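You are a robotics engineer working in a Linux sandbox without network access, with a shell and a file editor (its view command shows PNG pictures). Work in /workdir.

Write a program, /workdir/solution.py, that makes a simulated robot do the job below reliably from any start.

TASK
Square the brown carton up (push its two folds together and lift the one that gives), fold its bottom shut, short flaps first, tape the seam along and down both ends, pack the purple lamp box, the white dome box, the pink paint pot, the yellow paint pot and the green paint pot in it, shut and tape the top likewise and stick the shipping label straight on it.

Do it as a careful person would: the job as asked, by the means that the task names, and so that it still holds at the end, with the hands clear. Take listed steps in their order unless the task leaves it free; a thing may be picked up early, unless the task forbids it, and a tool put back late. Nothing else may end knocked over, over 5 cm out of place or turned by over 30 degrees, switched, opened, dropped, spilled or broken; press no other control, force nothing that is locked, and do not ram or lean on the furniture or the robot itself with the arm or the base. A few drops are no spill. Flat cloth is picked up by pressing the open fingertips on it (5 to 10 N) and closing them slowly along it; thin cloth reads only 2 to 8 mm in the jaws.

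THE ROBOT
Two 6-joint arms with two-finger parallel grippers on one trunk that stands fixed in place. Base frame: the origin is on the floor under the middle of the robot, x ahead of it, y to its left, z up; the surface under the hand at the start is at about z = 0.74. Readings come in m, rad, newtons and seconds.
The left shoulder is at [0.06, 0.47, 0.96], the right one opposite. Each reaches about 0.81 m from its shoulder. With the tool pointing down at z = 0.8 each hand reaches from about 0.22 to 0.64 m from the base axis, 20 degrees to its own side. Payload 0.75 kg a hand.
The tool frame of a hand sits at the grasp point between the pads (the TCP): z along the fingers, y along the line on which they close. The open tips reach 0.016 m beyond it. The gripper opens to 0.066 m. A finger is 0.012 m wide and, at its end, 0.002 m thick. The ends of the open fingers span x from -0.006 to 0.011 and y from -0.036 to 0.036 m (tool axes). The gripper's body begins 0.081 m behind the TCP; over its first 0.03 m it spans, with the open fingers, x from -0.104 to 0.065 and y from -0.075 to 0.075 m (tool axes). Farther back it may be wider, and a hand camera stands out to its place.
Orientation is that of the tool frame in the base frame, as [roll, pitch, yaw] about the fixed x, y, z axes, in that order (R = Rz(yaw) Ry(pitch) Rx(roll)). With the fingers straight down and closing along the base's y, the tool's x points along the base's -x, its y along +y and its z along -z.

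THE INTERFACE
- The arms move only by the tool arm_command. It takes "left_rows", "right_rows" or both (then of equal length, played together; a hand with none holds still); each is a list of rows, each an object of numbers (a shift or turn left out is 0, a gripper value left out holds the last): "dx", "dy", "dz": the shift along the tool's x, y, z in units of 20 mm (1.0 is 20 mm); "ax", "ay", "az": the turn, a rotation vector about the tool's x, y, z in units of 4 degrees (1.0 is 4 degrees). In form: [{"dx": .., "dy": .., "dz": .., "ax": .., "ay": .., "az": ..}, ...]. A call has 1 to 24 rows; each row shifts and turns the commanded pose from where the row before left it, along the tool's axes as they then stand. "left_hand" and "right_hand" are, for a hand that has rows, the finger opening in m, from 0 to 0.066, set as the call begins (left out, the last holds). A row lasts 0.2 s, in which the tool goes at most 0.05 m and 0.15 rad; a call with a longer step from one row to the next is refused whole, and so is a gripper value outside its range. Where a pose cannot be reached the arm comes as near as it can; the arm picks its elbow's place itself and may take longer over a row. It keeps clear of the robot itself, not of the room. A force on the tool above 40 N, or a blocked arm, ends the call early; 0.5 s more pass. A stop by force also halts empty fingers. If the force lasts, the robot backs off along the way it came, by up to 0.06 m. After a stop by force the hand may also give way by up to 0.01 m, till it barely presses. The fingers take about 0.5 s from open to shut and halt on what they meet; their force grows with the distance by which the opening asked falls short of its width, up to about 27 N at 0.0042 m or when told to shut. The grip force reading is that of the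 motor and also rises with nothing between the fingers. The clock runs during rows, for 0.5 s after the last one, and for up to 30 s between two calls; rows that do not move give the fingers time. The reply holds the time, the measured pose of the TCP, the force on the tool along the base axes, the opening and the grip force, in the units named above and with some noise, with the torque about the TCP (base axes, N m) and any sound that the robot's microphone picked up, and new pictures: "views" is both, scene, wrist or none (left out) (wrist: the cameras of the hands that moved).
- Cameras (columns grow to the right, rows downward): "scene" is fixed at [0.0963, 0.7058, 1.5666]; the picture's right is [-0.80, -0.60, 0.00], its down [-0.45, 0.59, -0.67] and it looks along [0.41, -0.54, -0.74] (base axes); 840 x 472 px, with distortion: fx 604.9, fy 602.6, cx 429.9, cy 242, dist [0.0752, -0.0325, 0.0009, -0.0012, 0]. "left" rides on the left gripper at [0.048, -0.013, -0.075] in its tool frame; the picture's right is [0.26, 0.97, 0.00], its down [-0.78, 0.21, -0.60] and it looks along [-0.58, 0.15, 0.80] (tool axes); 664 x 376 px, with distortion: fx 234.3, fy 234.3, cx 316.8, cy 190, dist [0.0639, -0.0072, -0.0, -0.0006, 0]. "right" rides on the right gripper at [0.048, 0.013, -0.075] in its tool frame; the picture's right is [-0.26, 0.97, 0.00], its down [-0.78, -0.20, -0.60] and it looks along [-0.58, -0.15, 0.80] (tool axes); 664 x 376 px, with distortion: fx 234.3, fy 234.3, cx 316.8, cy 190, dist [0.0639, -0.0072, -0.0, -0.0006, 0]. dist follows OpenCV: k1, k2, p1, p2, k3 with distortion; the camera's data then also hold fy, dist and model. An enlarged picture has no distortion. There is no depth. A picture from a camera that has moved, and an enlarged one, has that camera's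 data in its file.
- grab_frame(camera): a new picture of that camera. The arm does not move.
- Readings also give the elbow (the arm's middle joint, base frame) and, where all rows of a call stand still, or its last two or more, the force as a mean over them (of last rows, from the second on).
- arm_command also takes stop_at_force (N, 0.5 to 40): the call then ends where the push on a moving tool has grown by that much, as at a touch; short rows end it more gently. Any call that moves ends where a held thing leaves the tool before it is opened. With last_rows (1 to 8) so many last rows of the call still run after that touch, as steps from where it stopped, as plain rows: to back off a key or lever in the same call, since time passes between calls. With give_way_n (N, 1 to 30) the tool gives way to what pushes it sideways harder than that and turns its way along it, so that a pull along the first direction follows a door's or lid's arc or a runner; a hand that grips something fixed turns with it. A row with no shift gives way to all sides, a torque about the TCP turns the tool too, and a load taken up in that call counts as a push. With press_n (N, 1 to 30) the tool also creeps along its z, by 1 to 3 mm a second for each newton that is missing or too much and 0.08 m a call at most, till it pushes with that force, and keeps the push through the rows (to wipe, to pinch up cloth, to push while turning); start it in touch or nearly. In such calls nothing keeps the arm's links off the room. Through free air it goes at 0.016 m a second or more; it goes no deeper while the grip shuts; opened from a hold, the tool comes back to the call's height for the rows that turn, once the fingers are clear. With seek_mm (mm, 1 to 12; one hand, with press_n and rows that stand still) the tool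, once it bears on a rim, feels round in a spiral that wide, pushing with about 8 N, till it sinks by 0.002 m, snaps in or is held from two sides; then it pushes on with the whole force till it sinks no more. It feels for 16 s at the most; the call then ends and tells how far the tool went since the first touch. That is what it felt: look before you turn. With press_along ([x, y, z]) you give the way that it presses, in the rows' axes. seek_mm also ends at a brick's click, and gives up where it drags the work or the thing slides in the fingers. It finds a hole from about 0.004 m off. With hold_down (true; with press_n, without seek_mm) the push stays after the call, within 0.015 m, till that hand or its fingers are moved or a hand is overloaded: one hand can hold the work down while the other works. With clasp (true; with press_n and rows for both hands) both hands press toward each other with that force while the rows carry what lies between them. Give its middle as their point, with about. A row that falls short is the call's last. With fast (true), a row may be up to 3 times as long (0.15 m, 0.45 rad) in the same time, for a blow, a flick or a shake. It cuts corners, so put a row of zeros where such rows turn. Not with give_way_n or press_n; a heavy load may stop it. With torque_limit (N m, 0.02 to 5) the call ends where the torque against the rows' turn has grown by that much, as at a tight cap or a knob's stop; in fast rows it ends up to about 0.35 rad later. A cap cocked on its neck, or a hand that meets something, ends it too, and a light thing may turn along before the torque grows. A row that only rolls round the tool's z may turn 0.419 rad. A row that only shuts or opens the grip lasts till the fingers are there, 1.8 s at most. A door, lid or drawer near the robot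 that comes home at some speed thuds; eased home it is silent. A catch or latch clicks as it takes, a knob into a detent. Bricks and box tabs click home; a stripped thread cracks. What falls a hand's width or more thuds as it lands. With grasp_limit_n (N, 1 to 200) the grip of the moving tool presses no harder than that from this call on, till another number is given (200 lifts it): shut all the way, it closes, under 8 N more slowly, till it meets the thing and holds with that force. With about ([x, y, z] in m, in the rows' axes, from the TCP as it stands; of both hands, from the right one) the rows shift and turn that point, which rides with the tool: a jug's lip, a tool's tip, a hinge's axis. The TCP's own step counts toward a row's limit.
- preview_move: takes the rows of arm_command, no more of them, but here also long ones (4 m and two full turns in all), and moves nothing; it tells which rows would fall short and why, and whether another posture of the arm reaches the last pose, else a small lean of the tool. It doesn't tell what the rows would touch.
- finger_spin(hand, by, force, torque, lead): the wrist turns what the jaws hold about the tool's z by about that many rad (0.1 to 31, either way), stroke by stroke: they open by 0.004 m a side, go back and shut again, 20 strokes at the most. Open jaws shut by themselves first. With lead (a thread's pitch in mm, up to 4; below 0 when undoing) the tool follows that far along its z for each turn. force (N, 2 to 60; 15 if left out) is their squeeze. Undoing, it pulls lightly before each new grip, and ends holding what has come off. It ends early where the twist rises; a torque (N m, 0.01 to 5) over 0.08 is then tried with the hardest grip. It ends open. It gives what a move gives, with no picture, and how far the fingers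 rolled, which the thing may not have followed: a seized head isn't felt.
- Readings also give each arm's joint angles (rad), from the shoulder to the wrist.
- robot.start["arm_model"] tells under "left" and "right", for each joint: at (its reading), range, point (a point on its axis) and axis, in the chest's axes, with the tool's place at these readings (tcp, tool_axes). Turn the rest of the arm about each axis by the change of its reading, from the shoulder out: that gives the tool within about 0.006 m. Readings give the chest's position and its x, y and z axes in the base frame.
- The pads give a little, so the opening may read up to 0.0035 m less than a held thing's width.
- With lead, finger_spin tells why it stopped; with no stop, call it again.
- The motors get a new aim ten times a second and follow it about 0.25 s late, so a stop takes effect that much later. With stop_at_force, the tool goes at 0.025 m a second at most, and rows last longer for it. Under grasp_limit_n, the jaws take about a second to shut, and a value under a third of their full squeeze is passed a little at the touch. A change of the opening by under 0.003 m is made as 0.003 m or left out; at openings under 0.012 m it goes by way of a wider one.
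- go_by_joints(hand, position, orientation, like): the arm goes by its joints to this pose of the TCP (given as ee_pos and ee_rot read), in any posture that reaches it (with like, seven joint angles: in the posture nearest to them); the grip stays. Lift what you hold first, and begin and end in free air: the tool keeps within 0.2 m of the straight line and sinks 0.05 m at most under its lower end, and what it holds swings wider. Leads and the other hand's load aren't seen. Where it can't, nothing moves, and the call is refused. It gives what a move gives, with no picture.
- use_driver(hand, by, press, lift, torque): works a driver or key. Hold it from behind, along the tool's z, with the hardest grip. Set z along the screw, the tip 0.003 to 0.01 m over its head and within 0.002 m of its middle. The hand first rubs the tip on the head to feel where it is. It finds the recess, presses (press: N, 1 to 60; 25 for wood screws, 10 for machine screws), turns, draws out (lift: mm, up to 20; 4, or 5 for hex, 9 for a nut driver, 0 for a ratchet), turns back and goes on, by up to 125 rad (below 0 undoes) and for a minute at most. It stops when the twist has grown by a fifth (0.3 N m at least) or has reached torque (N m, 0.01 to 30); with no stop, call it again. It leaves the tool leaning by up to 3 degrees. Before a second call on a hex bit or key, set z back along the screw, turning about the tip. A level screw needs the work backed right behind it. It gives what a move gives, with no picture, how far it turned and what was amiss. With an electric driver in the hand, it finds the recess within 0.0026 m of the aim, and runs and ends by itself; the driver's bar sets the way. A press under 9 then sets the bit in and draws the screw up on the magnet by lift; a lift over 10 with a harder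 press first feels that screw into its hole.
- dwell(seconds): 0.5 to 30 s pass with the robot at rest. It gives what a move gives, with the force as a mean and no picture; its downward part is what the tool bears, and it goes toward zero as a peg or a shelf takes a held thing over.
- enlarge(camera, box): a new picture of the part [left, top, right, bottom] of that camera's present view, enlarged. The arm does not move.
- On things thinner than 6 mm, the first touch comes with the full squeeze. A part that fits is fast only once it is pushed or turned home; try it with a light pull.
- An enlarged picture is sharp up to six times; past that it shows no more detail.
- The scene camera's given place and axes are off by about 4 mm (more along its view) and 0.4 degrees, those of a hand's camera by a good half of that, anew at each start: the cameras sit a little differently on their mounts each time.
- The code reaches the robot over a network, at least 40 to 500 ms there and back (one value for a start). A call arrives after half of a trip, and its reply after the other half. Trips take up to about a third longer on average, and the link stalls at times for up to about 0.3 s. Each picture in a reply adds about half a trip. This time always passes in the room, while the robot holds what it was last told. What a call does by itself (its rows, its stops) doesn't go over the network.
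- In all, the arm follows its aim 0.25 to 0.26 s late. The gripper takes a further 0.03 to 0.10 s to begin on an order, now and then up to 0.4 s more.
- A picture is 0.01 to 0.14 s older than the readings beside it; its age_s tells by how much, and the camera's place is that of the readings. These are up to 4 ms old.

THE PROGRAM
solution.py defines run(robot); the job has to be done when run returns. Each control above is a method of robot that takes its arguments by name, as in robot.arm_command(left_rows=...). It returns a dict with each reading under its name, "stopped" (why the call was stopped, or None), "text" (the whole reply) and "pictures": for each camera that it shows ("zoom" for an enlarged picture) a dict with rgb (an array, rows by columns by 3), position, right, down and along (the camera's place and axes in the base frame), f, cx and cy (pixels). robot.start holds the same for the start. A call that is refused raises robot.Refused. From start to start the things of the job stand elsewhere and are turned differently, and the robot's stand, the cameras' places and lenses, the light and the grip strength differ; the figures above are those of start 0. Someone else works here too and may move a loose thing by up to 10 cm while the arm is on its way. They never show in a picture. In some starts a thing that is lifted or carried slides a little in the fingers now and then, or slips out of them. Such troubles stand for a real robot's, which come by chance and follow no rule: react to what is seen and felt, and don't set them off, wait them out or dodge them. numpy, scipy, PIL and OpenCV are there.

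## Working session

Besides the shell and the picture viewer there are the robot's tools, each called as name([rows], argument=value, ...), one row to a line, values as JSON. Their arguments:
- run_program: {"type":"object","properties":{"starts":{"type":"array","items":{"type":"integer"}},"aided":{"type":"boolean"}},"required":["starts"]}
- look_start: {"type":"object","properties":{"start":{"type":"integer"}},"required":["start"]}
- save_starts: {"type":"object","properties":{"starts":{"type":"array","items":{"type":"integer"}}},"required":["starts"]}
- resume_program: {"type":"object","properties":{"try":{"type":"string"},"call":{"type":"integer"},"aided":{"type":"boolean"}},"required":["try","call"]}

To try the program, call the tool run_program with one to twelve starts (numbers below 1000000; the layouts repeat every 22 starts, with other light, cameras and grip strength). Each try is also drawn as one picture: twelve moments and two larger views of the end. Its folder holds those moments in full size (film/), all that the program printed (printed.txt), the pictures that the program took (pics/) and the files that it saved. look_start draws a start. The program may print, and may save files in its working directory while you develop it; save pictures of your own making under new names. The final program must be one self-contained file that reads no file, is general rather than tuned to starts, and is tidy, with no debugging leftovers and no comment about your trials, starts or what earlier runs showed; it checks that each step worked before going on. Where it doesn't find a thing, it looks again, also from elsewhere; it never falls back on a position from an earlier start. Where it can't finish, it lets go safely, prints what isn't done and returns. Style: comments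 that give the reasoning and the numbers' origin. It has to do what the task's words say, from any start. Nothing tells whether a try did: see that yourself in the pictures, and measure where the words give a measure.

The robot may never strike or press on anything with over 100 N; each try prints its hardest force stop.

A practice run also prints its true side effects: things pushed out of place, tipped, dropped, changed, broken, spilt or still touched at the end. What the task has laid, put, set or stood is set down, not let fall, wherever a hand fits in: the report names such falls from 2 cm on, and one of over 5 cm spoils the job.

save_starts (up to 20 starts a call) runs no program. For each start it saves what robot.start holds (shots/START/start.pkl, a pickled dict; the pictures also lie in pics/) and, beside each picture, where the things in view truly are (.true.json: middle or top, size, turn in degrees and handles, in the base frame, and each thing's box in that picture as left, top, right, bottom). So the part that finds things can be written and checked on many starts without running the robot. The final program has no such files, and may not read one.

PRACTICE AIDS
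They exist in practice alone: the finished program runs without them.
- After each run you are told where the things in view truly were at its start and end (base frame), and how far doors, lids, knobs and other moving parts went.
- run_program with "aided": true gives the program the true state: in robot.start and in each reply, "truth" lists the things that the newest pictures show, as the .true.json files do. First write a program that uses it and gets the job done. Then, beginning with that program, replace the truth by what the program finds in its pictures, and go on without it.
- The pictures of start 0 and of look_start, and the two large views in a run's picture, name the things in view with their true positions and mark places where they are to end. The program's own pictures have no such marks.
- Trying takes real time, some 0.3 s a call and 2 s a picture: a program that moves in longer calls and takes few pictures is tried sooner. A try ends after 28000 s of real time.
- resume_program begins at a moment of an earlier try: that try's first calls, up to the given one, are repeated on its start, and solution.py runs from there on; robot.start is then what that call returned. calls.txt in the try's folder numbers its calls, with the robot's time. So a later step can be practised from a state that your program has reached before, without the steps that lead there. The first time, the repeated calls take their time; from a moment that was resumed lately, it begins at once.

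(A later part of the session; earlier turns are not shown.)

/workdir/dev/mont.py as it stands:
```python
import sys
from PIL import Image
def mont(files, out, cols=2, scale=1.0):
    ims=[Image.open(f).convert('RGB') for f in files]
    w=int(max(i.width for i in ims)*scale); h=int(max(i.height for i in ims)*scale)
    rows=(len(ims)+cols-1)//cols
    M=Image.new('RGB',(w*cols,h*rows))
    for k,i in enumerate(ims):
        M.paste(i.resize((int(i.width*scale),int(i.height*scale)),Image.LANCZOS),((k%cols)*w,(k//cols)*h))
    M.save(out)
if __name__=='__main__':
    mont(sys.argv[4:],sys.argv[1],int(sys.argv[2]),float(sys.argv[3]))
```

run_program(starts=[0,1,2,3,4,5,6,7,8,9], aided=true)

```text
start 0: the program crashed; ended at 65 s after 25 calls; force stops 0; side effects: none; picture: runs/065_start0/film.png
truly, at the start (base frame, m): brown carton middle [0.455, 0.058, 0.742], turned -84.0 degrees; purple lamp box middle [0.366, -0.296, 0.756], turned -73.0 degrees; brown carton inside top [0.41, 0.053, 0.828], turned -84.0 degrees; white dome box middle [0.5, -0.526, 0.76], turned 24.0 degrees; pink paint pot middle [0.328, 0.239, 0.76], turned -178.0 degrees; yellow paint pot middle [0.508, 0.505, 0.76], turned -12.0 degrees; green paint pot middle [0.382, 0.375, 0.76], turned -149.0 degrees; shipping label middle [0.489, 0.288, 0.815], turned -83.0 degrees; brown carton back bottom flap middle [0.379, -0.121, 0.752], turned to 0.0 degrees (shut 90.0, open 0.0); brown carton back wall middle [0.472, -0.111, 0.752], turned to 178.0 degrees (shut 90.0, open 0.0); brown carton front bottom flap middle [0.361, 0.048, 0.742], turned to 0.0 degrees (shut 90.0, open 0.0); brown carton left bottom flap middle [0.362, 0.083, 0.749], turned to 0.0 degrees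 (shut 90.0, open 0.0); brown carton left wall middle [0.451, 0.093, 0.749], turned to 2.0 degrees (shut 90.0, open 0.0); brown carton back top flap middle [0.566, -0.102, 0.752], turned to 0.0 degrees (shut 90.0, open 0.0); brown carton front top flap middle [0.548, 0.067, 0.742], turned to 0.0 degrees (shut 90.0, open 0.0); label feeder middle [0.515, 0.291, 0.777], turned -83.0 degrees
truly, at the end (base frame, m): purple lamp box middle [0.366, -0.296, 0.756], turned -73.0 degrees; brown carton inside top [0.41, 0.053, 0.828], turned -84.0 degrees; white dome box middle [0.5, -0.526, 0.76], turned 24.0 degrees; pink paint pot middle [0.328, 0.239, 0.76], turned -178.0 degrees; yellow paint pot middle [0.508, 0.505, 0.76], turned -12.0 degrees; green paint pot middle [0.382, 0.375, 0.76], turned -149.0 degrees; shipping label middle [0.489, 0.288, 0.815], turned -83.0 degrees; label feeder middle [0.515, 0.291, 0.777], turned -83.0 degrees
truly, parts that move: brown carton back bottom flap turns from 90 (shut) to 0 (open) degrees: 0 at the start, 0 to 0 on the way, 0 at the end; brown carton back wall turns from 90 (shut) to 0 (open) degrees: 178 at the start, 178 to 178 on the way, 178 at the end; brown carton front bottom flap turns from 90 (shut) to 0 (open) degrees: 0 at the start, 0 to 0 on the way, 0 at the end; brown carton left bottom flap turns from 90 (shut) to 0 (open) degrees: 0 at the start, 0 to 0 on the way, 0 at the end; brown carton left wall turns from 90 (shut) to 0 (open) degrees: 2 at the start, 2 to 2 on the way, 2 at the end; brown carton back top flap turns from 90 (shut) to 0 (open) degrees: 0 at the start, 0 to 0 on the way, 0 at the end; brown carton front top flap turns from 90 (shut) to 0 (open) degrees: 0 at the start, 0 to 0 on the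 way, 0 at the end; brown carton left top flap turns from 90 (shut) to 0 (open) degrees: 0 at the start, 0 to 0 on the way, 0 at the end
/workdir/dev/dv.py:125: RuntimeWarning: Mean of empty slice.
  a,b=np.array(a),np.array(b); R=Rotation.align_vectors(b-b.mean(0),a-a.mean(0))[0].as_matrix()
  ret = ret.dtype.type(ret / rcount)
Traceback (most recent call last):
  File "solution.py", line 26, in run
    g.carton=carton; C=carton_from_truth(g); log('err',np.round((carton.pose.p-C.pose.p)*1000,1),carton.pose.gap(C.pose),time.time()-t0)
                       ~~~~~~~~~~~~~~~~~^^^
  File "/workdir/dev/dv.py", line 125, in carton_from_truth
    a,b=np.array(a),np.array(b); R=Rotation.align_vectors(b-b.mean(0),a-a.mean(0))[0].as_matrix()
                                   ~~~~~~~~~~~~~~~~~~~~~~^^^^^^^^^^^^^^^^^^^^^^^^^
  File "scipy/spatial/transform/_rotation.pyx", line 3510, in scipy.spatial.transform._rotation.Rotation.align_vectors
ValueError: Expected input `a` to have shape (3,) or (N, 3), got (0,)

start 1: the program crashed; ended at 63 s after 25 calls; force stops 0; side effects: none; picture: runs/065_start1/film.png
truly, at the start (base frame, m): brown carton middle [0.446, 0.067, 0.742], turned -75.0 degrees; purple lamp box middle [0.281, -0.249, 0.756], turned 82.0 degrees; brown carton inside top [0.403, 0.056, 0.828], turned -75.0 degrees; white dome box middle [0.345, -0.593, 0.76], turned -7.0 degrees; pink paint pot middle [0.437, 0.356, 0.76], turned -90.0 degrees; yellow paint pot middle [0.314, 0.264, 0.76], turned 47.0 degrees; green paint pot middle [0.404, 0.449, 0.76], turned 35.0 degrees; shipping label middle [0.615, 0.227, 0.815], turned -89.0 degrees; brown carton back bottom flap middle [0.4, -0.121, 0.752], turned to 0.0 degrees (shut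 90.0, open 0.0); brown carton back wall middle [0.491, -0.097, 0.752], turned to 178.0 degrees (shut 90.0, open 0.0); brown carton front bottom flap middle [0.355, 0.043, 0.742], turned to 0.0 degrees (shut 90.0, open 0.0); brown carton left bottom flap middle [0.35, 0.077, 0.749], turned to 0.0 degrees (shut 90.0, open 0.0); brown carton left wall middle [0.437, 0.101, 0.749], turned to 2.0 degrees (shut 90.0, open 0.0); brown carton back top flap middle [0.581, -0.072, 0.752], turned to 0.0 degrees (shut 90.0, open 0.0); brown carton left top flap middle [0.523, 0.125, 0.749], turned to 0.0 degrees (shut 90.0, open 0.0); brown carton front top flap middle [0.536, 0.092, 0.742], turned to 0.0 degrees (shut 90.0, open 0.0)
truly, at the end (base frame, m): brown carton middle [0.446, 0.067, 0.742], turned -75.0 degrees; purple lamp box middle [0.281, -0.249, 0.756], turned 82.0 degrees; brown carton inside top [0.403, 0.056, 0.828], turned -75.0 degrees; white dome box middle [0.345, -0.593, 0.76], turned -7.0 degrees; pink paint pot middle [0.437, 0.356, 0.76], turned -90.0 degrees; yellow paint pot middle [0.314, 0.264, 0.76], turned 47.0 degrees; green paint pot middle [0.404, 0.449, 0.76], turned 35.0 degrees; shipping label middle [0.615, 0.227, 0.815], turned -89.0 degrees; red tape gun middle [0.435, -0.425, 0.769], turned 5.0 degrees
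truly, parts that move: brown carton back bottom flap turns from 90 (shut) to 0 (open) degrees: 0 at the start, 0 to 0 on the way, 0 at the end; brown carton back wall turns from 90 (shut) to 0 (open) degrees: 178 at the start, 178 to 178 on the way, 178 at the end; brown carton front bottom flap turns from 90 (shut) to 0 (open) degrees: 0 at the start, 0 to 0 on the way, 0 at the end; brown carton left bottom flap turns from 90 (shut) to 0 (open) degrees: 0 at the start, 0 to 0 on the way, 0 at the end; brown carton left wall turns from 90 (shut) to 0 (open) degrees: 2 at the start, 2 to 2 on the way, 2 at the end; brown carton back top flap turns from 90 (shut) to 0 (open) degrees: 0 at the start, 0 to 0 on the way, 0 at the end; brown carton left top flap turns from 90 (shut) to 0 (open) degrees: 0 at the start, 0 to 0 on the way, 0 at the end; brown carton front top flap turns from 90 (shut) to 0 (open) degrees: 0 at the start, 0 to 0 on the way, 0 at the end
Traceback (most recent call last):
  File "solution.py", line 26, in run
    g.carton=carton; C=carton_from_truth(g); log('err',np.round((carton.pose.p-C.pose.p)*1000,1),carton.pose.gap(C.pose),time.time()-t0)
                       ~~~~~~~~~~~~~~~~~^^^
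  File "/workdir/dev/dv.py", line 125, in carton_from_truth
    a,b=np.array(a),np.array(b); R=Rotation.align_vectors(b-b.mean(0),a-a.mean(0))[0].as_matrix()
                                   ~~~~~~~~~~~~~~~~~~~~~~^^^^^^^^^^^^^^^^^^^^^^^^^
  File "scipy/spatial/transform/_rotation.pyx", line 3560, in scipy.spatial.transform._rotation.Rotation.align_vectors
ValueError: Cannot align zero length primary vectors

start 2: the program crashed; ended at 67 s after 25 calls; force stops 0; side effects: none; picture: runs/065_start2/film.png
truly, at the start (base frame, m): brown carton middle [0.37, 0.013, 0.742], turned -81.0 degrees; purple lamp box middle [0.306, -0.344, 0.756], turned -106.0 degrees; brown carton inside top [0.325, 0.006, 0.828], turned -81.0 degrees; white dome box middle [0.304, -0.583, 0.76], turned -85.0 degrees; pink paint pot middle [0.445, 0.306, 0.76], turned 92.0 degrees; yellow paint pot middle [0.284, 0.485, 0.76], turned -89.0 degrees; green paint pot middle [0.377, 0.206, 0.76], turned -167.0 degrees; shipping label middle [0.587, 0.2, 0.815], turned -65.0 degrees; brown carton left wall middle [0.364, 0.048, 0.749], turned to 2.0 degrees (shut 90.0, open 0.0); brown carton left top flap middle [0.453, 0.062, 0.749], turned to 0.0 degrees (shut 90.0, open 0.0); brown carton back bottom flap middle [0.304, -0.17, 0.752], turned to 0.0 degrees (shut 90.0, open 0.0); brown carton back wall middle [0.397, -0.155, 0.752], turned to 178.0 degrees (shut 90.0, open 0.0); brown carton left bottom flap middle [0.275, 0.033, 0.749], turned to 0.0 degrees (shut 90.0, open 0.0); brown carton front top flap middle [0.462, 0.028, 0.742], turned to 0.0 degrees (shut 90.0, open 0.0); brown carton front bottom flap middle [0.277, -0.002, 0.742], turned to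 0.0 degrees (shut 90.0, open 0.0); brown carton back top flap middle [0.489, -0.139, 0.752], turned to 0.0 degrees (shut 90.0, open 0.0)
truly, at the end (base frame, m): brown carton middle [0.37, 0.013, 0.742], turned -81.0 degrees; purple lamp box middle [0.306, -0.344, 0.756], turned -106.0 degrees; brown carton inside top [0.325, 0.006, 0.828], turned -81.0 degrees; white dome box middle [0.304, -0.583, 0.76], turned -85.0 degrees; pink paint pot middle [0.445, 0.306, 0.76], turned 92.0 degrees; yellow paint pot middle [0.284, 0.485, 0.76], turned -89.0 degrees; green paint pot middle [0.377, 0.206, 0.76], turned -167.0 degrees; shipping label middle [0.587, 0.2, 0.815], turned -65.0 degrees; red tape gun middle [0.517, -0.338, 0.769], turned 4.0 degrees
truly, parts that move: brown carton left wall turns from 90 (shut) to 0 (open) degrees: 2 at the start, 2 to 2 on the way, 2 at the end; brown carton left top flap turns from 90 (shut) to 0 (open) degrees: 0 at the start, 0 to 0 on the way, 0 at the end; brown carton back bottom flap turns from 90 (shut) to 0 (open) degrees: 0 at the start, 0 to 0 on the way, 0 at the end; brown carton back wall turns from 90 (shut) to 0 (open) degrees: 178 at the start, 178 to 178 on the way, 178 at the end; brown carton left bottom flap turns from 90 (shut) to 0 (open) degrees: 0 at the start, 0 to 0 on the way, 0 at the end; brown carton front top flap turns from 90 (shut) to 0 (open) degrees: 0 at the start, 0 to 0 on the way, 0 at the end; brown carton front bottom flap turns from 90 (shut) to 0 (open) degrees: 0 at the start, 0 to 0 on the way, 0 at the end; brown carton back top flap turns from 90 (shut) to 0 (open) degrees: 0 at the start, 0 to 0 on the way, 0 at the end
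Traceback (most recent call last):
  File "solution.py", line 26, in run
    g.carton=carton; C=carton_from_truth(g); log('err',np.round((carton.pose.p-C.pose.p)*1000,1),carton.pose.gap(C.pose),time.time()-t0)
                       ~~~~~~~~~~~~~~~~~^^^
  File "/workdir/dev/dv.py", line 125, in carton_from_truth
    a,b=np.array(a),np.array(b); R=Rotation.align_vectors(b-b.mean(0),a-a.mean(0))[0].as_matrix()
                                   ~~~~~~~~~~~~~~~~~~~~~~^^^^^^^^^^^^^^^^^^^^^^^^^
  File "scipy/spatial/transform/_rotation.pyx", line 3560, in scipy.spatial.transform._rotation.Rotation.align_vectors
ValueError: Cannot align zero length primary vectors

start 3: the program crashed; ended at 64 s after 25 calls; force stops 0; side effects: none; picture: runs/065_start3/film.png
truly, at the start (base frame, m): purple lamp box middle [0.393, -0.333, 0.756], turned -62.0 degrees; brown carton inside top [0.439, 0.016, 0.828], turned -98.0 degrees; white dome box middle [0.396, -0.559, 0.76], turned 169.0 degrees; pink paint pot middle [0.464, 0.237, 0.76], turned -103.0 degrees; yellow paint pot middle [0.454, 0.363, 0.76], turned -91.0 degrees; green paint pot middle [0.38, 0.273, 0.76], turned -134.0 degrees; shipping label middle [0.666, 0.187, 0.815], turned -79.0 degrees; brown carton back bottom flap middle [0.365, -0.145, 0.752], turned to 0.0 degrees (shut 90.0, open 0.0); brown carton right bottom flap middle [0.364, -0.18, 0.745], turned to -0.0 degrees (shut 90.0, open 0.0); brown carton back wall middle [0.458, -0.158, 0.752], turned to 178.0 degrees (shut 90.0, open 0.0); brown carton right wall middle [0.453, -0.193, 0.745], turned to 2.0 degrees (shut 90.0, open 0.0); brown carton front bottom flap middle [0.39, 0.023, 0.742], turned to 0.0 degrees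 (shut 90.0, open 0.0); brown carton left bottom flap middle [0.399, 0.057, 0.749], turned to 0.0 degrees (shut 90.0, open 0.0); brown carton back top flap middle [0.551, -0.172, 0.752], turned to 0.0 degrees (shut 90.0, open 0.0); brown carton right top flap middle [0.542, -0.206, 0.745], turned to -0.0 degrees (shut 90.0, open 0.0); brown carton left wall middle [0.488, 0.044, 0.749], turned to 2.0 degrees (shut 90.0, open 0.0)
truly, at the end (base frame, m): purple lamp box middle [0.393, -0.333, 0.756], turned -62.0 degrees; brown carton inside top [0.439, 0.016, 0.828], turned -98.0 degrees; white dome box middle [0.396, -0.559, 0.76], turned 169.0 degrees; pink paint pot middle [0.464, 0.237, 0.76], turned -103.0 degrees; yellow paint pot middle [0.454, 0.363, 0.76], turned -91.0 degrees; green paint pot middle [0.38, 0.273, 0.76], turned -134.0 degrees; shipping label middle [0.666, 0.187, 0.815], turned -79.0 degrees
truly, parts that move: brown carton back bottom flap turns from 90 (shut) to 0 (open) degrees: 0 at the start, 0 to 0 on the way, 0 at the end; brown carton right bottom flap turns from 90 (shut) to 0 (open) degrees: -0 at the start, -0 to -0 on the way, -0 at the end; brown carton back wall turns from 90 (shut) to 0 (open) degrees: 178 at the start, 178 to 178 on the way, 178 at the end; brown carton right wall turns from 90 (shut) to 0 (open) degrees: 2 at the start, 2 to 2 on the way, 2 at the end; brown carton front bottom flap turns from 90 (shut) to 0 (open) degrees: 0 at the start, 0 to 0 on the way, 0 at the end; brown carton left bottom flap turns from 90 (shut) to 0 (open) degrees: 0 at the start, 0 to 0 on the way, 0 at the end; brown carton back top flap turns from 90 (shut) to 0 (open) degrees: 0 at the start, 0 to 0 on the way, 0 at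 the end; brown carton right top flap turns from 90 (shut) to 0 (open) degrees: -0 at the start, -0 to -0 on the way, -0 at the end
/workdir/dev/dv.py:125: RuntimeWarning: Mean of empty slice.
  a,b=np.array(a),np.array(b); R=Rotation.align_vectors(b-b.mean(0),a-a.mean(0))[0].as_matrix()
  ret = ret.dtype.type(ret / rcount)
Traceback (most recent call last):
  File "solution.py", line 26, in run
    g.carton=carton; C=carton_from_truth(g); log('err',np.round((carton.pose.p-C.pose.p)*1000,1),carton.pose.gap(C.pose),time.time()-t0)
                       ~~~~~~~~~~~~~~~~~^^^
  File "/workdir/dev/dv.py", line 125, in carton_from_truth
    a,b=np.array(a),np.array(b); R=Rotation.align_vectors(b-b.mean(0),a-a.mean(0))[0].as_matrix()
                                   ~~~~~~~~~~~~~~~~~~~~~~^^^^^^^^^^^^^^^^^^^^^^^^^
  File "scipy/spatial/transform/_rotation.pyx", line 3510, in scipy.spatial.transform._rotation.Rotation.align_vectors
ValueError: Expected input `a` to have shape (3,) or (N, 3), got (0,)

start 4: the program crashed; ended at 65 s after 25 calls; force stops 0; side effects: none; picture: runs/065_start4/film.png
truly, at the start (base frame, m): brown carton middle [0.457, -0.002, 0.742], turned -104.0 degrees; purple lamp box middle [0.35, -0.338, 0.756], turned 105.0 degrees; brown carton inside top [0.413, 0.009, 0.828], turned -104.0 degrees; white dome box middle [0.393, -0.492, 0.76], turned 2.0 degrees; pink paint pot middle [0.398, 0.329, 0.76], turned 32.0 degrees; yellow paint pot middle [0.552, 0.425, 0.76], turned 156.0 degrees; green paint pot middle [0.443, 0.518, 0.76], turned -97.0 degrees; shipping label middle [0.521, 0.289, 0.815], turned -88.0 degrees; label feeder middle [0.547, 0.29, 0.777], turned -88.0 degrees; brown carton back bottom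 flap middle [0.326, -0.145, 0.752], turned to 0.0 degrees (shut 90.0, open 0.0); brown carton front bottom flap middle [0.366, 0.02, 0.742], turned to 0.0 degrees (shut 90.0, open 0.0); brown carton left bottom flap middle [0.378, 0.053, 0.749], turned to 0.0 degrees (shut 90.0, open 0.0); brown carton back wall middle [0.417, -0.167, 0.752], turned to 178.0 degrees (shut 90.0, open 0.0); brown carton left wall middle [0.465, 0.032, 0.749], turned to 2.0 degrees (shut 90.0, open 0.0); brown carton back top flap middle [0.508, -0.189, 0.752], turned to 0.0 degrees (shut 90.0, open 0.0); brown carton front top flap middle [0.548, -0.024, 0.742], turned to 0.0 degrees (shut 90.0, open 0.0)
truly, at the end (base frame, m): brown carton middle [0.457, -0.002, 0.742], turned -104.0 degrees; purple lamp box middle [0.35, -0.338, 0.756], turned 105.0 degrees; brown carton inside top [0.413, 0.009, 0.828], turned -104.0 degrees; white dome box middle [0.393, -0.492, 0.76], turned 2.0 degrees; pink paint pot middle [0.398, 0.329, 0.76], turned 32.0 degrees; yellow paint pot middle [0.552, 0.425, 0.76], turned 156.0 degrees; green paint pot middle [0.443, 0.518, 0.76], turned -97.0 degrees; shipping label middle [0.521, 0.289, 0.815], turned -88.0 degrees
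truly, parts that move: brown carton back bottom flap turns from 90 (shut) to 0 (open) degrees: 0 at the start, 0 to 0 on the way, 0 at the end; brown carton front bottom flap turns from 90 (shut) to 0 (open) degrees: 0 at the start, 0 to 0 on the way, 0 at the end; brown carton left bottom flap turns from 90 (shut) to 0 (open) degrees: 0 at the start, 0 to 0 on the way, 0 at the end; brown carton back wall turns from 90 (shut) to 0 (open) degrees: 178 at the start, 178 to 178 on the way, 178 at the end; brown carton left wall turns from 90 (shut) to 0 (open) degrees: 2 at the start, 2 to 2 on the way, 2 at the end; brown carton back top flap turns from 90 (shut) to 0 (open) degrees: 0 at the start, 0 to 0 on the way, 0 at the end; brown carton front top flap turns from 90 (shut) to 0 (open) degrees: 0 at the start, 0 to 0 on the way, 0 at the end; brown carton left top flap turns from 90 (shut) to 0 (open) degrees: 0 at the start, 0 to 0 on the way, 0 at the end
Traceback (most recent call last):
  File "solution.py", line 26, in run
    g.carton=carton; C=carton_from_truth(g); log('err',np.round((carton.pose.p-C.pose.p)*1000,1),carton.pose.gap(C.pose),time.time()-t0)
                       ~~~~~~~~~~~~~~~~~^^^
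  File "/workdir/dev/dv.py", line 125, in carton_from_truth
    a,b=np.array(a),np.array(b); R=Rotation.align_vectors(b-b.mean(0),a-a.mean(0))[0].as_matrix()
                                   ~~~~~~~~~~~~~~~~~~~~~~^^^^^^^^^^^^^^^^^^^^^^^^^
  File "scipy/spatial/transform/_rotation.pyx", line 3560, in scipy.spatial.transform._rotation.Rotation.align_vectors
ValueError: Cannot align zero length primary vectors

start 5: the program crashed; ended at 67 s after 25 calls; force stops 0; side effects: none; picture: runs/065_start5/film.png
truly, at the start (base frame, m): brown carton middle [0.436, 0.017, 0.742], turned -106.0 degrees; purple lamp box middle [0.29, -0.362, 0.756], turned -103.0 degrees; brown carton inside top [0.393, 0.029, 0.828], turned -106.0 degrees; white dome box middle [0.388, -0.519, 0.76], turned 52.0 degrees; pink paint pot middle [0.373, 0.33, 0.76], turned -133.0 degrees; yellow paint pot middle [0.458, 0.497, 0.76], turned 144.0 degrees; green paint pot middle [0.288, 0.194, 0.76], turned 130.0 degrees; shipping label middle [0.497, 0.279, 0.815], turned -93.0 degrees; brown carton back bottom flap middle [0.299, -0.121, 0.752], turned to 0.0 degrees (shut 90.0, open 0.0); brown carton back wall middle [0.389, -0.146, 0.752], turned to 178.0 degrees (shut 90.0, open 0.0); label feeder middle [0.523, 0.278, 0.777], turned -93.0 degrees; brown carton back top flap middle [0.479, -0.172, 0.752], turned to 0.0 degrees (shut 90.0, open 0.0); brown carton front bottom flap middle [0.346, 0.043, 0.742], turned to 0.0 degrees (shut 90.0, open 0.0); brown carton left bottom flap middle [0.359, 0.075, 0.749], turned to 0.0 degrees (shut 90.0, open 0.0); brown carton left wall middle [0.445, 0.051, 0.749], turned to 2.0 degrees (shut 90.0, open 0.0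); brown carton front top flap middle [0.526, -0.009, 0.742], turned to 0.0 degrees (shut 90.0, open 0.0)
truly, at the end (base frame, m): brown carton middle [0.436, 0.017, 0.742], turned -106.0 degrees; purple lamp box middle [0.29, -0.362, 0.756], turned -103.0 degrees; brown carton inside top [0.393, 0.029, 0.828], turned -106.0 degrees; white dome box middle [0.388, -0.519, 0.76], turned 52.0 degrees; pink paint pot middle [0.373, 0.33, 0.76], turned -133.0 degrees; yellow paint pot middle [0.458, 0.497, 0.76], turned 144.0 degrees; green paint pot middle [0.288, 0.194, 0.76], turned 130.0 degrees; shipping label middle [0.497, 0.279, 0.815], turned -93.0 degrees
truly, parts that move: brown carton back bottom flap turns from 90 (shut) to 0 (open) degrees: 0 at the start, 0 to 0 on the way, 0 at the end; brown carton back wall turns from 90 (shut) to 0 (open) degrees: 178 at the start, 178 to 178 on the way, 178 at the end; brown carton back top flap turns from 90 (shut) to 0 (open) degrees: 0 at the start, 0 to 0 on the way, 0 at the end; brown carton front bottom flap turns from 90 (shut) to 0 (open) degrees: 0 at the start, 0 to 0 on the way, 0 at the end; brown carton left bottom flap turns from 90 (shut) to 0 (open) degrees: 0 at the start, 0 to 0 on the way, 0 at the end; brown carton left wall turns from 90 (shut) to 0 (open) degrees: 2 at the start, 2 to 2 on the way, 2 at the end; brown carton front top flap turns from 90 (shut) to 0 (open) degrees: 0 at the start, 0 to 0 on the way, 0 at the end; brown carton left top flap turns from 90 (shut) to 0 (open) degrees: 0 at the start, 0 to 0 on the way, 0 at the end
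Traceback (most recent call last):
  File "solution.py", line 26, in run
    g.carton=carton; C=carton_from_truth(g); log('err',np.round((carton.pose.p-C.pose.p)*1000,1),carton.pose.gap(C.pose),time.time()-t0)
                       ~~~~~~~~~~~~~~~~~^^^
  File "/workdir/dev/dv.py", line 125, in carton_from_truth
    a,b=np.array(a),np.array(b); R=Rotation.align_vectors(b-b.mean(0),a-a.mean(0))[0].as_matrix()
                                   ~~~~~~~~~~~~~~~~~~~~~~^^^^^^^^^^^^^^^^^^^^^^^^^
  File "scipy/spatial/transform/_rotation.pyx", line 3560, in scipy.spatial.transform._rotation.Rotation.align_vectors
ValueError: Cannot align zero length primary vectors

start 6: the program crashed; ended at 62 s after 25 calls; force stops 0; side effects: none; picture: runs/065_start6/film.png
truly, at the start (base frame, m): brown carton middle [0.46, -0.01, 0.742], turned -93.0 degrees; purple lamp box middle [0.385, -0.452, 0.756], turned -90.0 degrees; brown carton inside top [0.415, -0.008, 0.828], turned -93.0 degrees; white dome box middle [0.57, -0.622, 0.76], turned 157.0 degrees; pink paint pot middle [0.463, 0.227, 0.76], turned 1.0 degrees; yellow paint pot middle [0.402, 0.325, 0.76], turned -61.0 degrees; green paint pot middle [0.514, 0.344, 0.76], turned -67.0 degrees; shipping label middle [0.626, 0.25, 0.815], turned -74.0 degrees; brown carton back bottom flap middle [0.357, -0.175, 0.752], turned to 0.0 degrees (shut 90.0, open 0.0); brown carton back wall middle [0.451, -0.18, 0.752], turned to 178.0 degrees (shut 90.0, open 0.0); brown carton front bottom flap middle [0.366, -0.005, 0.742], turned to 0.0 degrees (shut 90.0, open 0.0); brown carton left bottom flap middle [0.372, 0.03, 0.749], turned to 0.0 degrees (shut 90.0, open 0.0); brown carton left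 wall middle [0.461, 0.025, 0.749], turned to 2.0 degrees (shut 90.0, open 0.0); brown carton back top flap middle [0.544, -0.184, 0.752], turned to 0.0 degrees (shut 90.0, open 0.0); brown carton front top flap middle [0.553, -0.015, 0.742], turned to 0.0 degrees (shut 90.0, open 0.0); brown carton left top flap middle [0.551, 0.02, 0.749], turned to 0.0 degrees (shut 90.0, open 0.0)
truly, at the end (base frame, m): brown carton middle [0.46, -0.01, 0.742], turned -93.0 degrees; purple lamp box middle [0.385, -0.452, 0.756], turned -90.0 degrees; brown carton inside top [0.415, -0.008, 0.828], turned -93.0 degrees; white dome box middle [0.57, -0.622, 0.76], turned 157.0 degrees; pink paint pot middle [0.463, 0.227, 0.76], turned 1.0 degrees; yellow paint pot middle [0.402, 0.325, 0.76], turned -61.0 degrees; green paint pot middle [0.514, 0.344, 0.76], turned -67.0 degrees; shipping label middle [0.626, 0.25, 0.815], turned -74.0 degrees
truly, parts that move: brown carton back bottom flap turns from 90 (shut) to 0 (open) degrees: 0 at the start, 0 to 0 on the way, 0 at the end; brown carton back wall turns from 90 (shut) to 0 (open) degrees: 178 at the start, 178 to 178 on the way, 178 at the end; brown carton front bottom flap turns from 90 (shut) to 0 (open) degrees: 0 at the start, 0 to 0 on the way, 0 at the end; brown carton left bottom flap turns from 90 (shut) to 0 (open) degrees: 0 at the start, 0 to 0 on the way, 0 at the end; brown carton left wall turns from 90 (shut) to 0 (open) degrees: 2 at the start, 2 to 2 on the way, 2 at the end; brown carton back top flap turns from 90 (shut) to 0 (open) degrees: 0 at the start, 0 to 0 on the way, 0 at the end; brown carton front top flap turns from 90 (shut) to 0 (open) degrees: 0 at the start, 0 to 0 on the way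, 0 at the end; brown carton left top flap turns from 90 (shut) to 0 (open) degrees: 0 at the start, 0 to 0 on the way, 0 at the end
Traceback (most recent call last):
  File "solution.py", line 26, in run
    g.carton=carton; C=carton_from_truth(g); log('err',np.round((carton.pose.p-C.pose.p)*1000,1),carton.pose.gap(C.pose),time.time()-t0)
                       ~~~~~~~~~~~~~~~~~^^^
  File "/workdir/dev/dv.py", line 125, in carton_from_truth
    a,b=np.array(a),np.array(b); R=Rotation.align_vectors(b-b.mean(0),a-a.mean(0))[0].as_matrix()
                                   ~~~~~~~~~~~~~~~~~~~~~~^^^^^^^^^^^^^^^^^^^^^^^^^
  File "scipy/spatial/transform/_rotation.pyx", line 3560, in scipy.spatial.transform._rotation.Rotation.align_vectors
ValueError: Cannot align zero length primary vectors

start 7: the program crashed; ended at 64 s after 25 calls; force stops 0; side effects: none; picture: runs/065_start7/film.png
truly, at the start (base frame, m): brown carton middle [0.461, 0.158, 0.742], turned -98.0 degrees; purple lamp box middle [0.368, -0.209, 0.756], turned -107.0 degrees; brown carton inside top [0.417, 0.163, 0.828], turned -98.0 degrees; white dome box middle [0.335, -0.335, 0.76], turned 59.0 degrees; pink paint pot middle [0.381, 0.58, 0.76], turned -53.0 degrees; yellow paint pot middle [0.391, 0.397, 0.76], turned -41.0 degrees; green paint pot middle [0.443, 0.497, 0.76], turned -16.0 degrees; shipping label middle [0.56, 0.453, 0.815], turned -62.0 degrees; brown carton back bottom flap middle [0.346, 0.001, 0.752], turned to 0.0 degrees (shut 90.0, open 0.0); brown carton back wall middle [0.439, -0.011, 0.752], turned to 178.0 degrees (shut 90.0, open 0.0); brown carton front bottom flap middle [0.368, 0.17, 0.742], turned to 0.0 degrees (shut 90.0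, open 0.0); brown carton back top flap middle [0.532, -0.023, 0.752], turned to 0.0 degrees (shut 90.0, open 0.0); brown carton left bottom flap middle [0.377, 0.204, 0.749], turned to 0.0 degrees (shut 90.0, open 0.0); brown carton left wall middle [0.466, 0.192, 0.749], turned to 2.0 degrees (shut 90.0, open 0.0); brown carton front top flap middle [0.554, 0.145, 0.742], turned to 0.0 degrees (shut 90.0, open 0.0); brown carton left top flap middle [0.555, 0.181, 0.749], turned to 0.0 degrees (shut 90.0, open 0.0)
truly, at the end (base frame, m): brown carton middle [0.461, 0.158, 0.742], turned -98.0 degrees; purple lamp box middle [0.368, -0.209, 0.756], turned -107.0 degrees; white dome box middle [0.335, -0.335, 0.76], turned 59.0 degrees; pink paint pot middle [0.381, 0.58, 0.76], turned -53.0 degrees; yellow paint pot middle [0.391, 0.397, 0.76], turned -41.0 degrees; green paint pot middle [0.443, 0.497, 0.76], turned -16.0 degrees; shipping label middle [0.56, 0.453, 0.815], turned -62.0 degrees; label feeder middle [0.583, 0.465, 0.777], turned -62.0 degrees
truly, parts that move: brown carton back bottom flap turns from 90 (shut) to 0 (open) degrees: 0 at the start, 0 to 0 on the way, 0 at the end; brown carton back wall turns from 90 (shut) to 0 (open) degrees: 178 at the start, 178 to 178 on the way, 178 at the end; brown carton front bottom flap turns from 90 (shut) to 0 (open) degrees: 0 at the start, 0 to 0 on the way, 0 at the end; brown carton back top flap turns from 90 (shut) to 0 (open) degrees: 0 at the start, 0 to 0 on the way, 0 at the end; brown carton left bottom flap turns from 90 (shut) to 0 (open) degrees: 0 at the start, 0 to 0 on the way, 0 at the end; brown carton left wall turns from 90 (shut) to 0 (open) degrees: 2 at the start, 2 to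 2 on the way, 2 at the end; brown carton front top flap turns from 90 (shut) to 0 (open) degrees: 0 at the start, 0 to 0 on the way, 0 at the end; brown carton left top flap turns from 90 (shut) to 0 (open) degrees: 0 at the start, 0 to 0 on the way, 0 at the end
Traceback (most recent call last):
  File "solution.py", line 26, in run
    g.carton=carton; C=carton_from_truth(g); log('err',np.round((carton.pose.p-C.pose.p)*1000,1),carton.pose.gap(C.pose),time.time()-t0)
                       ~~~~~~~~~~~~~~~~~^^^
  File "/workdir/dev/dv.py", line 125, in carton_from_truth
    a,b=np.array(a),np.array(b); R=Rotation.align_vectors(b-b.mean(0),a-a.mean(0))[0].as_matrix()
                                   ~~~~~~~~~~~~~~~~~~~~~~^^^^^^^^^^^^^^^^^^^^^^^^^
  File "scipy/spatial/transform/_rotation.pyx", line 3560, in scipy.spatial.transform._rotation.Rotation.align_vectors
ValueError: Cannot align zero length primary vectors

start 8: the program crashed; ended at 6 s after 4 calls; force stops 0; side effects: none; picture: runs/065_start8/film.png
truly, at the start (base frame, m): brown carton middle [0.397, 0.065, 0.742], turned -82.0 degrees; purple lamp box middle [0.324, -0.292, 0.756], turned 105.0 degrees; brown carton inside top [0.353, 0.059, 0.828], turned -82.0 degrees; white dome box middle [0.456, -0.517, 0.76], turned -38.0 degrees; pink paint pot middle [0.429, 0.338, 0.76], turned -90.0 degrees; yellow paint pot middle [0.479, 0.42, 0.76], turned -90.0 degrees; green paint pot middle [0.34, 0.269, 0.76], turned 149.0 degrees; shipping label middle [0.545, 0.238, 0.815], turned -84.0 degrees; brown carton back bottom flap middle [0.327, -0.116, 0.752], turned to 0.0 degrees (shut 90.0, open 0.0); brown carton back wall middle [0.42, -0.104, 0.752], turned to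 178.0 degrees (shut 90.0, open 0.0); brown carton left wall middle [0.392, 0.099, 0.749], turned to 2.0 degrees (shut 90.0, open 0.0); brown carton left bottom flap middle [0.303, 0.087, 0.749], turned to 0.0 degrees (shut 90.0, open 0.0); brown carton left top flap middle [0.481, 0.111, 0.749], turned to 0.0 degrees (shut 90.0, open 0.0); brown carton front bottom flap middle [0.304, 0.052, 0.742], turned to 0.0 degrees (shut 90.0, open 0.0); brown carton back top flap middle [0.513, -0.091, 0.752], turned to 0.0 degrees (shut 90.0, open 0.0); label feeder middle [0.571, 0.241, 0.777], turned -84.0 degrees
truly, at the end (base frame, m): brown carton middle [0.397, 0.065, 0.742], turned -82.0 degrees; purple lamp box middle [0.324, -0.292, 0.756], turned 105.0 degrees; brown carton inside top [0.353, 0.059, 0.828], turned -82.0 degrees; white dome box middle [0.456, -0.517, 0.76], turned -38.0 degrees; pink paint pot middle [0.429, 0.338, 0.76], turned -90.0 degrees; yellow paint pot middle [0.479, 0.42, 0.76], turned -90.0 degrees; green paint pot middle [0.34, 0.269, 0.76], turned 149.0 degrees; shipping label middle [0.545, 0.238, 0.815], turned -84.0 degrees
truly, parts that move: brown carton back bottom flap turns from 90 (shut) to 0 (open) degrees: 0 at the start, 0 to 0 on the way, 0 at the end; brown carton back wall turns from 90 (shut) to 0 (open) degrees: 178 at the start, 178 to 178 on the way, 178 at the end; brown carton left wall turns from 90 (shut) to 0 (open) degrees: 2 at the start, 2 to 2 on the way, 2 at the end; brown carton left bottom flap turns from 90 (shut) to 0 (open) degrees: 0 at the start, 0 to 0 on the way, 0 at the end; brown carton left top flap turns from 90 (shut) to 0 (open) degrees: 0 at the start, 0 to 0 on the way, 0 at the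 end; brown carton front bottom flap turns from 90 (shut) to 0 (open) degrees: 0 at the start, 0 to 0 on the way, 0 at the end; brown carton back top flap turns from 90 (shut) to 0 (open) degrees: 0 at the start, 0 to 0 on the way, 0 at the end
Traceback (most recent call last):
  File "solution.py", line 9, in run
    mid=vec(place[0],place[1],0.75)
            ~~~~~^^^
TypeError: 'NoneType' object is not subscriptable

start 9: the program crashed; ended at 60 s after 25 calls; force stops 0; side effects: none; picture: runs/065_start9/film.png
truly, at the start (base frame, m): brown carton middle [0.471, -0.027, 0.742], turned -85.0 degrees; purple lamp box middle [0.344, -0.387, 0.756], turned -90.0 degrees; brown carton inside top [0.426, -0.03, 0.828], turned -85.0 degrees; white dome box middle [0.392, -0.649, 0.76], turned -106.0 degrees; pink paint pot middle [0.347, 0.178, 0.76], turned 170.0 degrees; yellow paint pot middle [0.308, 0.322, 0.76], turned -103.0 degrees; green paint pot middle [0.52, 0.418, 0.76], turned -148.0 degrees; shipping label middle [0.5, 0.211, 0.815], turned -119.0 degrees; brown carton back bottom flap middle [0.391, -0.204, 0.752], turned to 0.0 degrees (shut 90.0, open 0.0); brown carton front bottom flap middle [0.377, -0.034, 0.742], turned to 0.0 degrees (shut 90.0, open 0.0); brown carton left bottom flap middle [0.378, 0.001, 0.749], turned to 0.0 degrees (shut 90.0, open 0.0); brown carton back wall middle [0.485, -0.196, 0.752], turned to 178.0 degrees (shut 90.0, open 0.0); brown carton left wall middle [0.468, 0.009, 0.749], turned to 2.0 degrees (shut 90.0, open 0.0); brown carton back top flap middle [0.578, -0.188, 0.752], turned to 0.0 degrees (shut 90.0, open 0.0); brown carton front top flap middle [0.564, -0.019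, 0.742], turned to 0.0 degrees (shut 90.0, open 0.0); brown carton left top flap middle [0.557, 0.016, 0.749], turned to 0.0 degrees (shut 90.0, open 0.0)
truly, at the end (base frame, m): brown carton middle [0.471, -0.027, 0.742], turned -85.0 degrees; purple lamp box middle [0.344, -0.387, 0.756], turned -90.0 degrees; brown carton inside top [0.426, -0.03, 0.828], turned -85.0 degrees; white dome box middle [0.392, -0.649, 0.76], turned -106.0 degrees; yellow paint pot middle [0.308, 0.322, 0.76], turned -103.0 degrees; green paint pot middle [0.52, 0.418, 0.76], turned -148.0 degrees; shipping label middle [0.5, 0.211, 0.815], turned -119.0 degrees; red tape gun middle [0.543, -0.467, 0.769], turned 24.0 degrees; brown carton right bottom flap middle [0.398, -0.238, 0.745], turned to -0.0 degrees (shut 90.0, open 0.0)
truly, parts that move: brown carton back bottom flap turns from 90 (shut) to 0 (open) degrees: 0 at the start, 0 to 0 on the way, 0 at the end; brown carton front bottom flap turns from 90 (shut) to 0 (open) degrees: 0 at the start, 0 to 0 on the way, 0 at the end; brown carton left bottom flap turns from 90 (shut) to 0 (open) degrees: 0 at the start, 0 to 0 on the way, 0 at the end; brown carton back wall turns from 90 (shut) to 0 (open) degrees: 178 at the start, 178 to 178 on the way, 178 at the end; brown carton left wall turns from 90 (shut) to 0 (open) degrees: 2 at the start, 2 to 2 on the way, 2 at the end; brown carton back top flap turns from 90 (shut) to 0 (open) degrees: 0 at the start, 0 to 0 on the way, 0 at the end; brown carton front top flap turns from 90 (shut) to 0 (open) degrees: 0 at the start, 0 to 0 on the way, 0 at the end; brown carton left top flap turns from 90 (shut) to 0 (open) degrees: 0 at the start, 0 to 0 on the way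, 0 at the end
Traceback (most recent call last):
  File "solution.py", line 26, in run
    g.carton=carton; C=carton_from_truth(g); log('err',np.round((carton.pose.p-C.pose.p)*1000,1),carton.pose.gap(C.pose),time.time()-t0)
                       ~~~~~~~~~~~~~~~~~^^^
  File "/workdir/dev/dv.py", line 125, in carton_from_truth
    a,b=np.array(a),np.array(b); R=Rotation.align_vectors(b-b.mean(0),a-a.mean(0))[0].as_matrix()
                                   ~~~~~~~~~~~~~~~~~~~~~~^^^^^^^^^^^^^^^^^^^^^^^^^
  File "scipy/spatial/transform/_rotation.pyx", line 3560, in scipy.spatial.transform._rotation.Rotation.align_vectors
ValueError: Cannot align zero length primary vectors
```

```bash
cd /workdir && for s in 0 1 2 3 4 5 6 7 9; do sed -n '2,4p' runs/065_start$s/log.txt | cut -c1-150; done; python3 dev/mont.py v/m1.png 3 0.6 runs/065_start{0,1,2,3,4,5,6,7,8,9}/pics/00[1-9]_scene.png 2>&1 | tail -1; ls runs/065_start0/pics | grep png | tr '\n' ' '
```

```text
6.236084938049316 [0.63 0.83 0.63 0.75 0.64 0.57 0.81 0.79 0.68 0.8  0.6  0.68 0.78] 0.24904202049521168
left [-1.0648 -0.1952 -0.1484  2.4323  1.1349  0.0725] [-0.1998  0.2935 -0.2568] [-0.1049 -0.0389 -0.0267]
right [-1.0047 -0.2049  0.3058  2.7505 -0.8422 -1.628 ] [-1.0214  1.3806  1.1943] [-0.1634 -0.0489 -0.0298]
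6.296642780303955 [0.82 0.7  0.69 0.76 0.72 0.55 0.89 0.87 0.74 0.78 0.7  0.63 0.91] 0.24702545907923412
left [-0.0148 -0.1506  0.0634  0.0315 -0.5569 -1.1867] [-0.0173 -0.2441  2.7514] [-0.1271  0.0047  0.0074]
right [ 0.3572  0.3376 -0.5993 -0.8793  0.0185 -7.191 ] [0.4813 0.0997 0.5079] [-0.0167  0.1808  0.0985]
6.646207094192505 [0.84 0.67 0.74 0.78 0.73 0.52 0.82 0.75 0.59 0.78 0.63 0.51 0.72] 0.24983274979840148
left [-0.0763  0.0075 -0.1551 -0.8652  0.0764  0.2897] [-0.9858  0.8446  3.4514] [-0.1763 -0.0263 -0.0069]
right [ 0.572  -0.0514  0.0497 -0.4061 -1.8624  5.1575] [-0.0473 -0.61    1.9422] [-0.1157  0.0345  0.0478]
13.328426361083984 [0.63 0.7  0.65 0.71 0.62 0.6  0.81 0.65 0.53 0.73 0.44 0.56 0.65] 0.2636723405564214
left [-1.0757 -0.0371 -0.4628  3.0405  1.4174 -0.5222] [ 0.7836 -0.171  -0.2554] [-0.0585 -0.089  -0.0749]
right [-0.2886 -0.0919  0.2126  1.3508 -0.7554 -4.1627] [-0.751   1.5417  1.2169] [-0.246   0.0025 -0.0046]
12.604626655578613 [0.74 0.79 0.75 0.82 0.5  0.45 0.86 0.72 0.55 0.67 0.68 0.59 0.8 ] 0.2636937360822067
left [-1.8331  0.1705 -0.6581  3.2484  3.6119 -2.4301] [1.7917 0.6993 1.2696] [-0.1983  0.049   0.0207]
right [ 0.4638 -0.0519  0.0131  0.0314  0.5288  1.6687] [-0.9994 -1.0674  1.6777] [-0.0621 -0.038  -0.0082]
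6.849767446517944 [0.83 0.77 0.58 0.76 0.53 0.56 0.75 0.73 0.66 0.72 0.62 0.58 0.87] 0.2598176974548372
left [ 0.7016  0.3123 -0.5208  0.0603 -0.7509  3.4914] [-0.607   1.3154  3.6923] [-0.087  -0.0388 -0.0358]
right [ 0.8216  0.0362  0.1528 -2.3254  0.4034 -5.187 ] [-0.8635  0.0617  1.2408] [ 0.0404 -0.0712 -0.0614]
7.19871711730957 [0.58 0.66 0.7  0.65 0.48 0.57 0.89 0.68 0.44 0.79 0.64 0.6  0.62] 0.26060508262491033
left [-0.9702  0.0114 -0.6897  2.8117  1.8736  0.9212] [0.7453 0.0493 0.2398] [-0.0829 -0.1538 -0.1285]
right [ 0.2068  0.2482 -0.4608 -0.6562  0.4696 -0.9913] [ 1.3965 -2.2958  1.0635] [0.0587 0.1248 0.0684]
13.466179609298706 [0.66 0.78 0.6  0.62 0.51 0.6  0.54 0.72 0.73 0.81 0.61 0.59 0.85] 0.2586882346706845
left [ 0.1662 -0.0342  0.1458  1.0791 -2.3644  1.6946] [0.2579 2.8158 1.973 ] [-0.3829  0.178   0.1221]
right [ 1.5111  0.4346 -0.3096 -5.7999  0.3933  2.5244] [1.0391 2.099  1.9004] [-0.1348  0.1958  0.1437]
12.474508285522461 [0.73 0.81 0.75 0.81 0.65 0.58 0.77 0.77 0.64 0.82 0.62 0.67 0.75] 0.2880827568352118
left [-1.7122 -0.0959 -0.5706  5.2568  1.494   2.0687] [ 0.5229 -0.3671  1.3192] [-0.1342 -0.0578 -0.0573]
right [-1.0429  0.1711 -0.5067  2.7955  1.7607  0.0374] [-0.9003 -0.7311  0.8621] [0.0449 0.0416 0.0437]
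000_left.png 000_right.png 000_scene.png 005_scene.png 006_zoom.png 007_left.png 008_left.png 010_left.png 011_left.png 013_left.png 014_left.png 016_left.png 017_left.png 020_right.png 022_right.png 023_right.png 025_right.png 026_right.png 028_right.png 029_right.png 031_right.png 034_zoom.png 035_zoom.png 
```

View /workdir/v/m1.png

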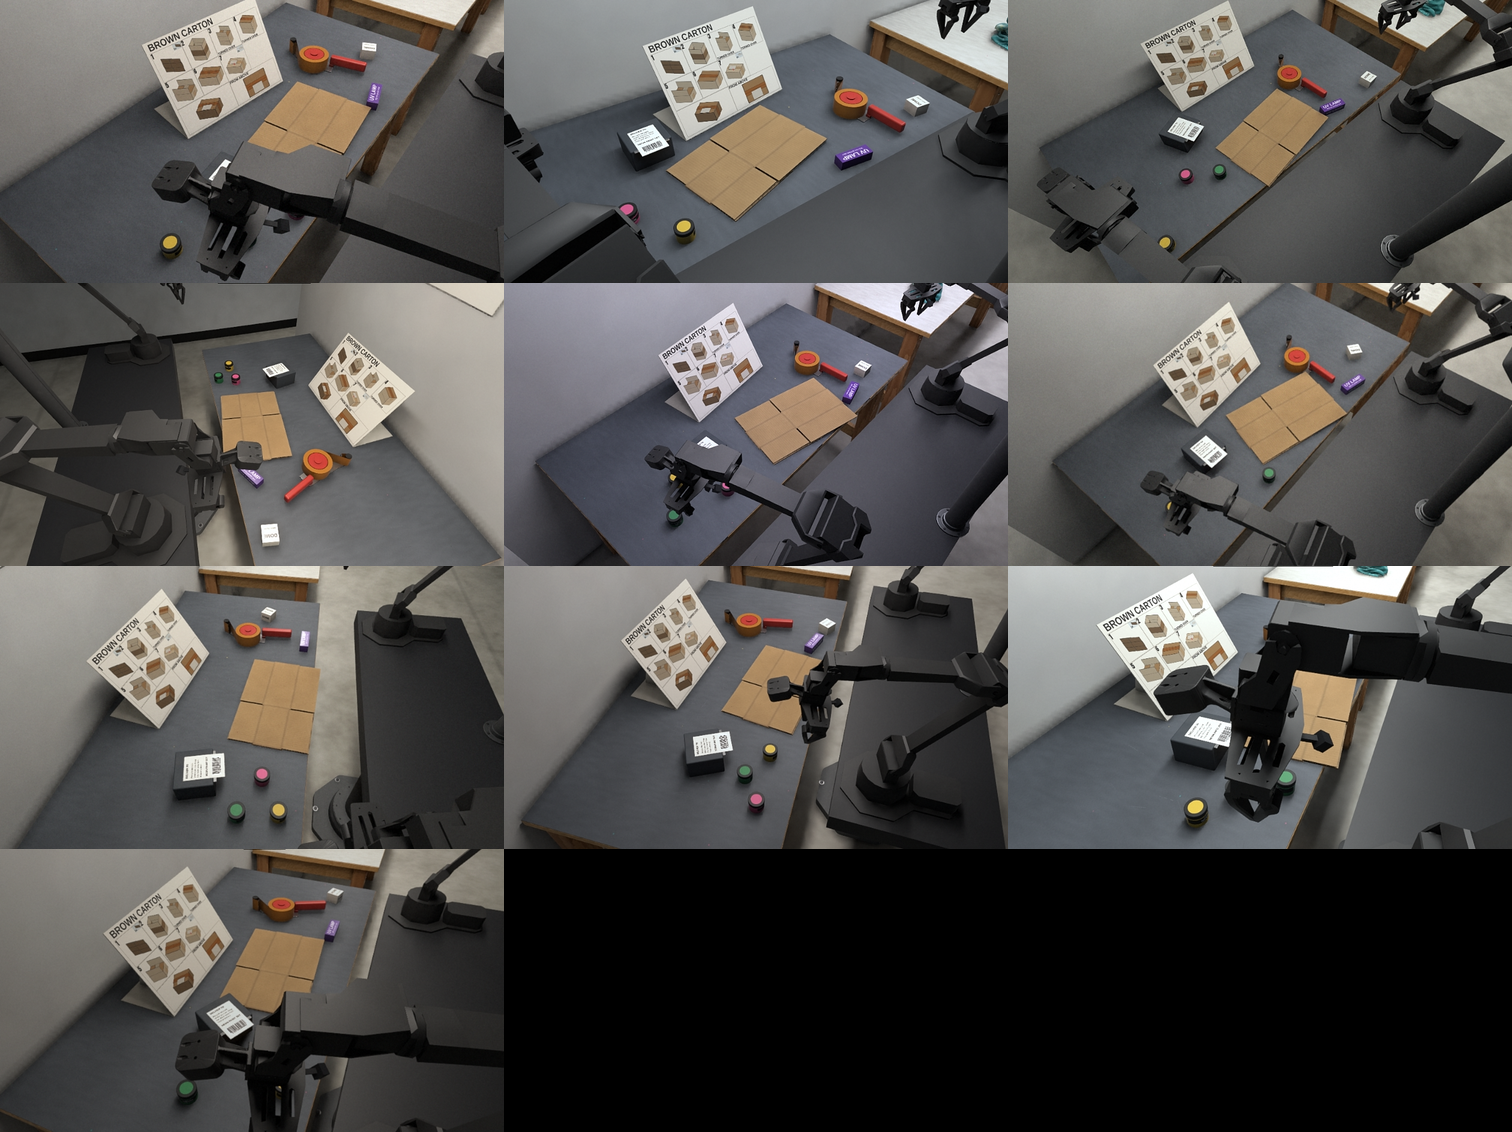

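```bash
cd /workdir && F=""; for s in 0 3 4 7; do L=($(ls runs/065_start$s/pics/*_left.png)); R=($(ls runs/065_start$s/pics/*_right.png)); F="$F ${L[7]} ${L[8]} ${R[7]} "; done; python3 dev/mont.py v/m1.png 3 0.75 $F; python3 - <<'EOF'
import json,pickle,sys
sys.path.insert(0,'/workdir/dev')
from dv import *
for s in range(20): 
    c=json.load(open(f'/workdir/shots/{s}/pics/000_scene.json')); print(s,np.round(c['position'],2),round(c['f']),end='; ')
print()
for s in (0,1,2,3,4,5,6,7,9):
    views,extra,place,T,TT=pickle.load(open(f'/workdir/runs/065_start{s}/views.pkl','rb'))
    print(s,[ (k,T[k]['centre'],T[k]['yaw']) for k in T if 'gun' in k],[k for k in T if 'card' in k or 'sheet' in k])
EOF
```

```text
0 [0.1  0.71 1.57] 605; 1 [-0.25  0.42  1.52] 640; 2 [-0.11  0.41  1.7 ] 477; 3 [ 0.29 -0.79  1.57] 405; 4 [-0.15  0.76  1.87] 640; 5 [-0.1   0.68  2.01] 640; 6 [0.4  0.64 1.58] 497; 7 [0.21 1.11 1.76] 640; 8 [0.16 0.76 1.4 ] 589; 9 [0.21 0.72 1.49] 548; 10 [ 0.07 -0.88  1.94] 519; 11 [ 0.22 -0.72  1.59] 447; 12 [0.1  0.92 1.76] 640; 13 [0.05 0.59 1.6 ] 490; 14 [ 0.37 -0.68  1.66] 357; 15 [0.29 0.64 1.63] 498; 16 [0.33 0.93 1.4 ] 499; 17 [ 0.22 -0.61  1.79] 419; 18 [ 0.26 -0.74  1.61] 425; 19 [0.07 1.15 1.71] 640; 
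0 [('red tape gun', [0.601, -0.36, 0.769], 13.0)] []
1 [('red tape gun', [0.435, -0.425, 0.769], 5.0)] []
2 [('red tape gun', [0.517, -0.338, 0.769], 4.0)] []
3 [('red tape gun', [0.616, -0.39, 0.769], 24.0)] []
4 [('red tape gun', [0.558, -0.365, 0.769], 1.0)] []
5 [('red tape gun', [0.513, -0.318, 0.769], -6.0)] []
6 [('red tape gun', [0.599, -0.452, 0.769], 4.0)] []
7 [('red tape gun', [0.629, -0.256, 0.769], 11.0)] []
9 [('red tape gun', [0.543, -0.467, 0.769], 24.0)] []
```

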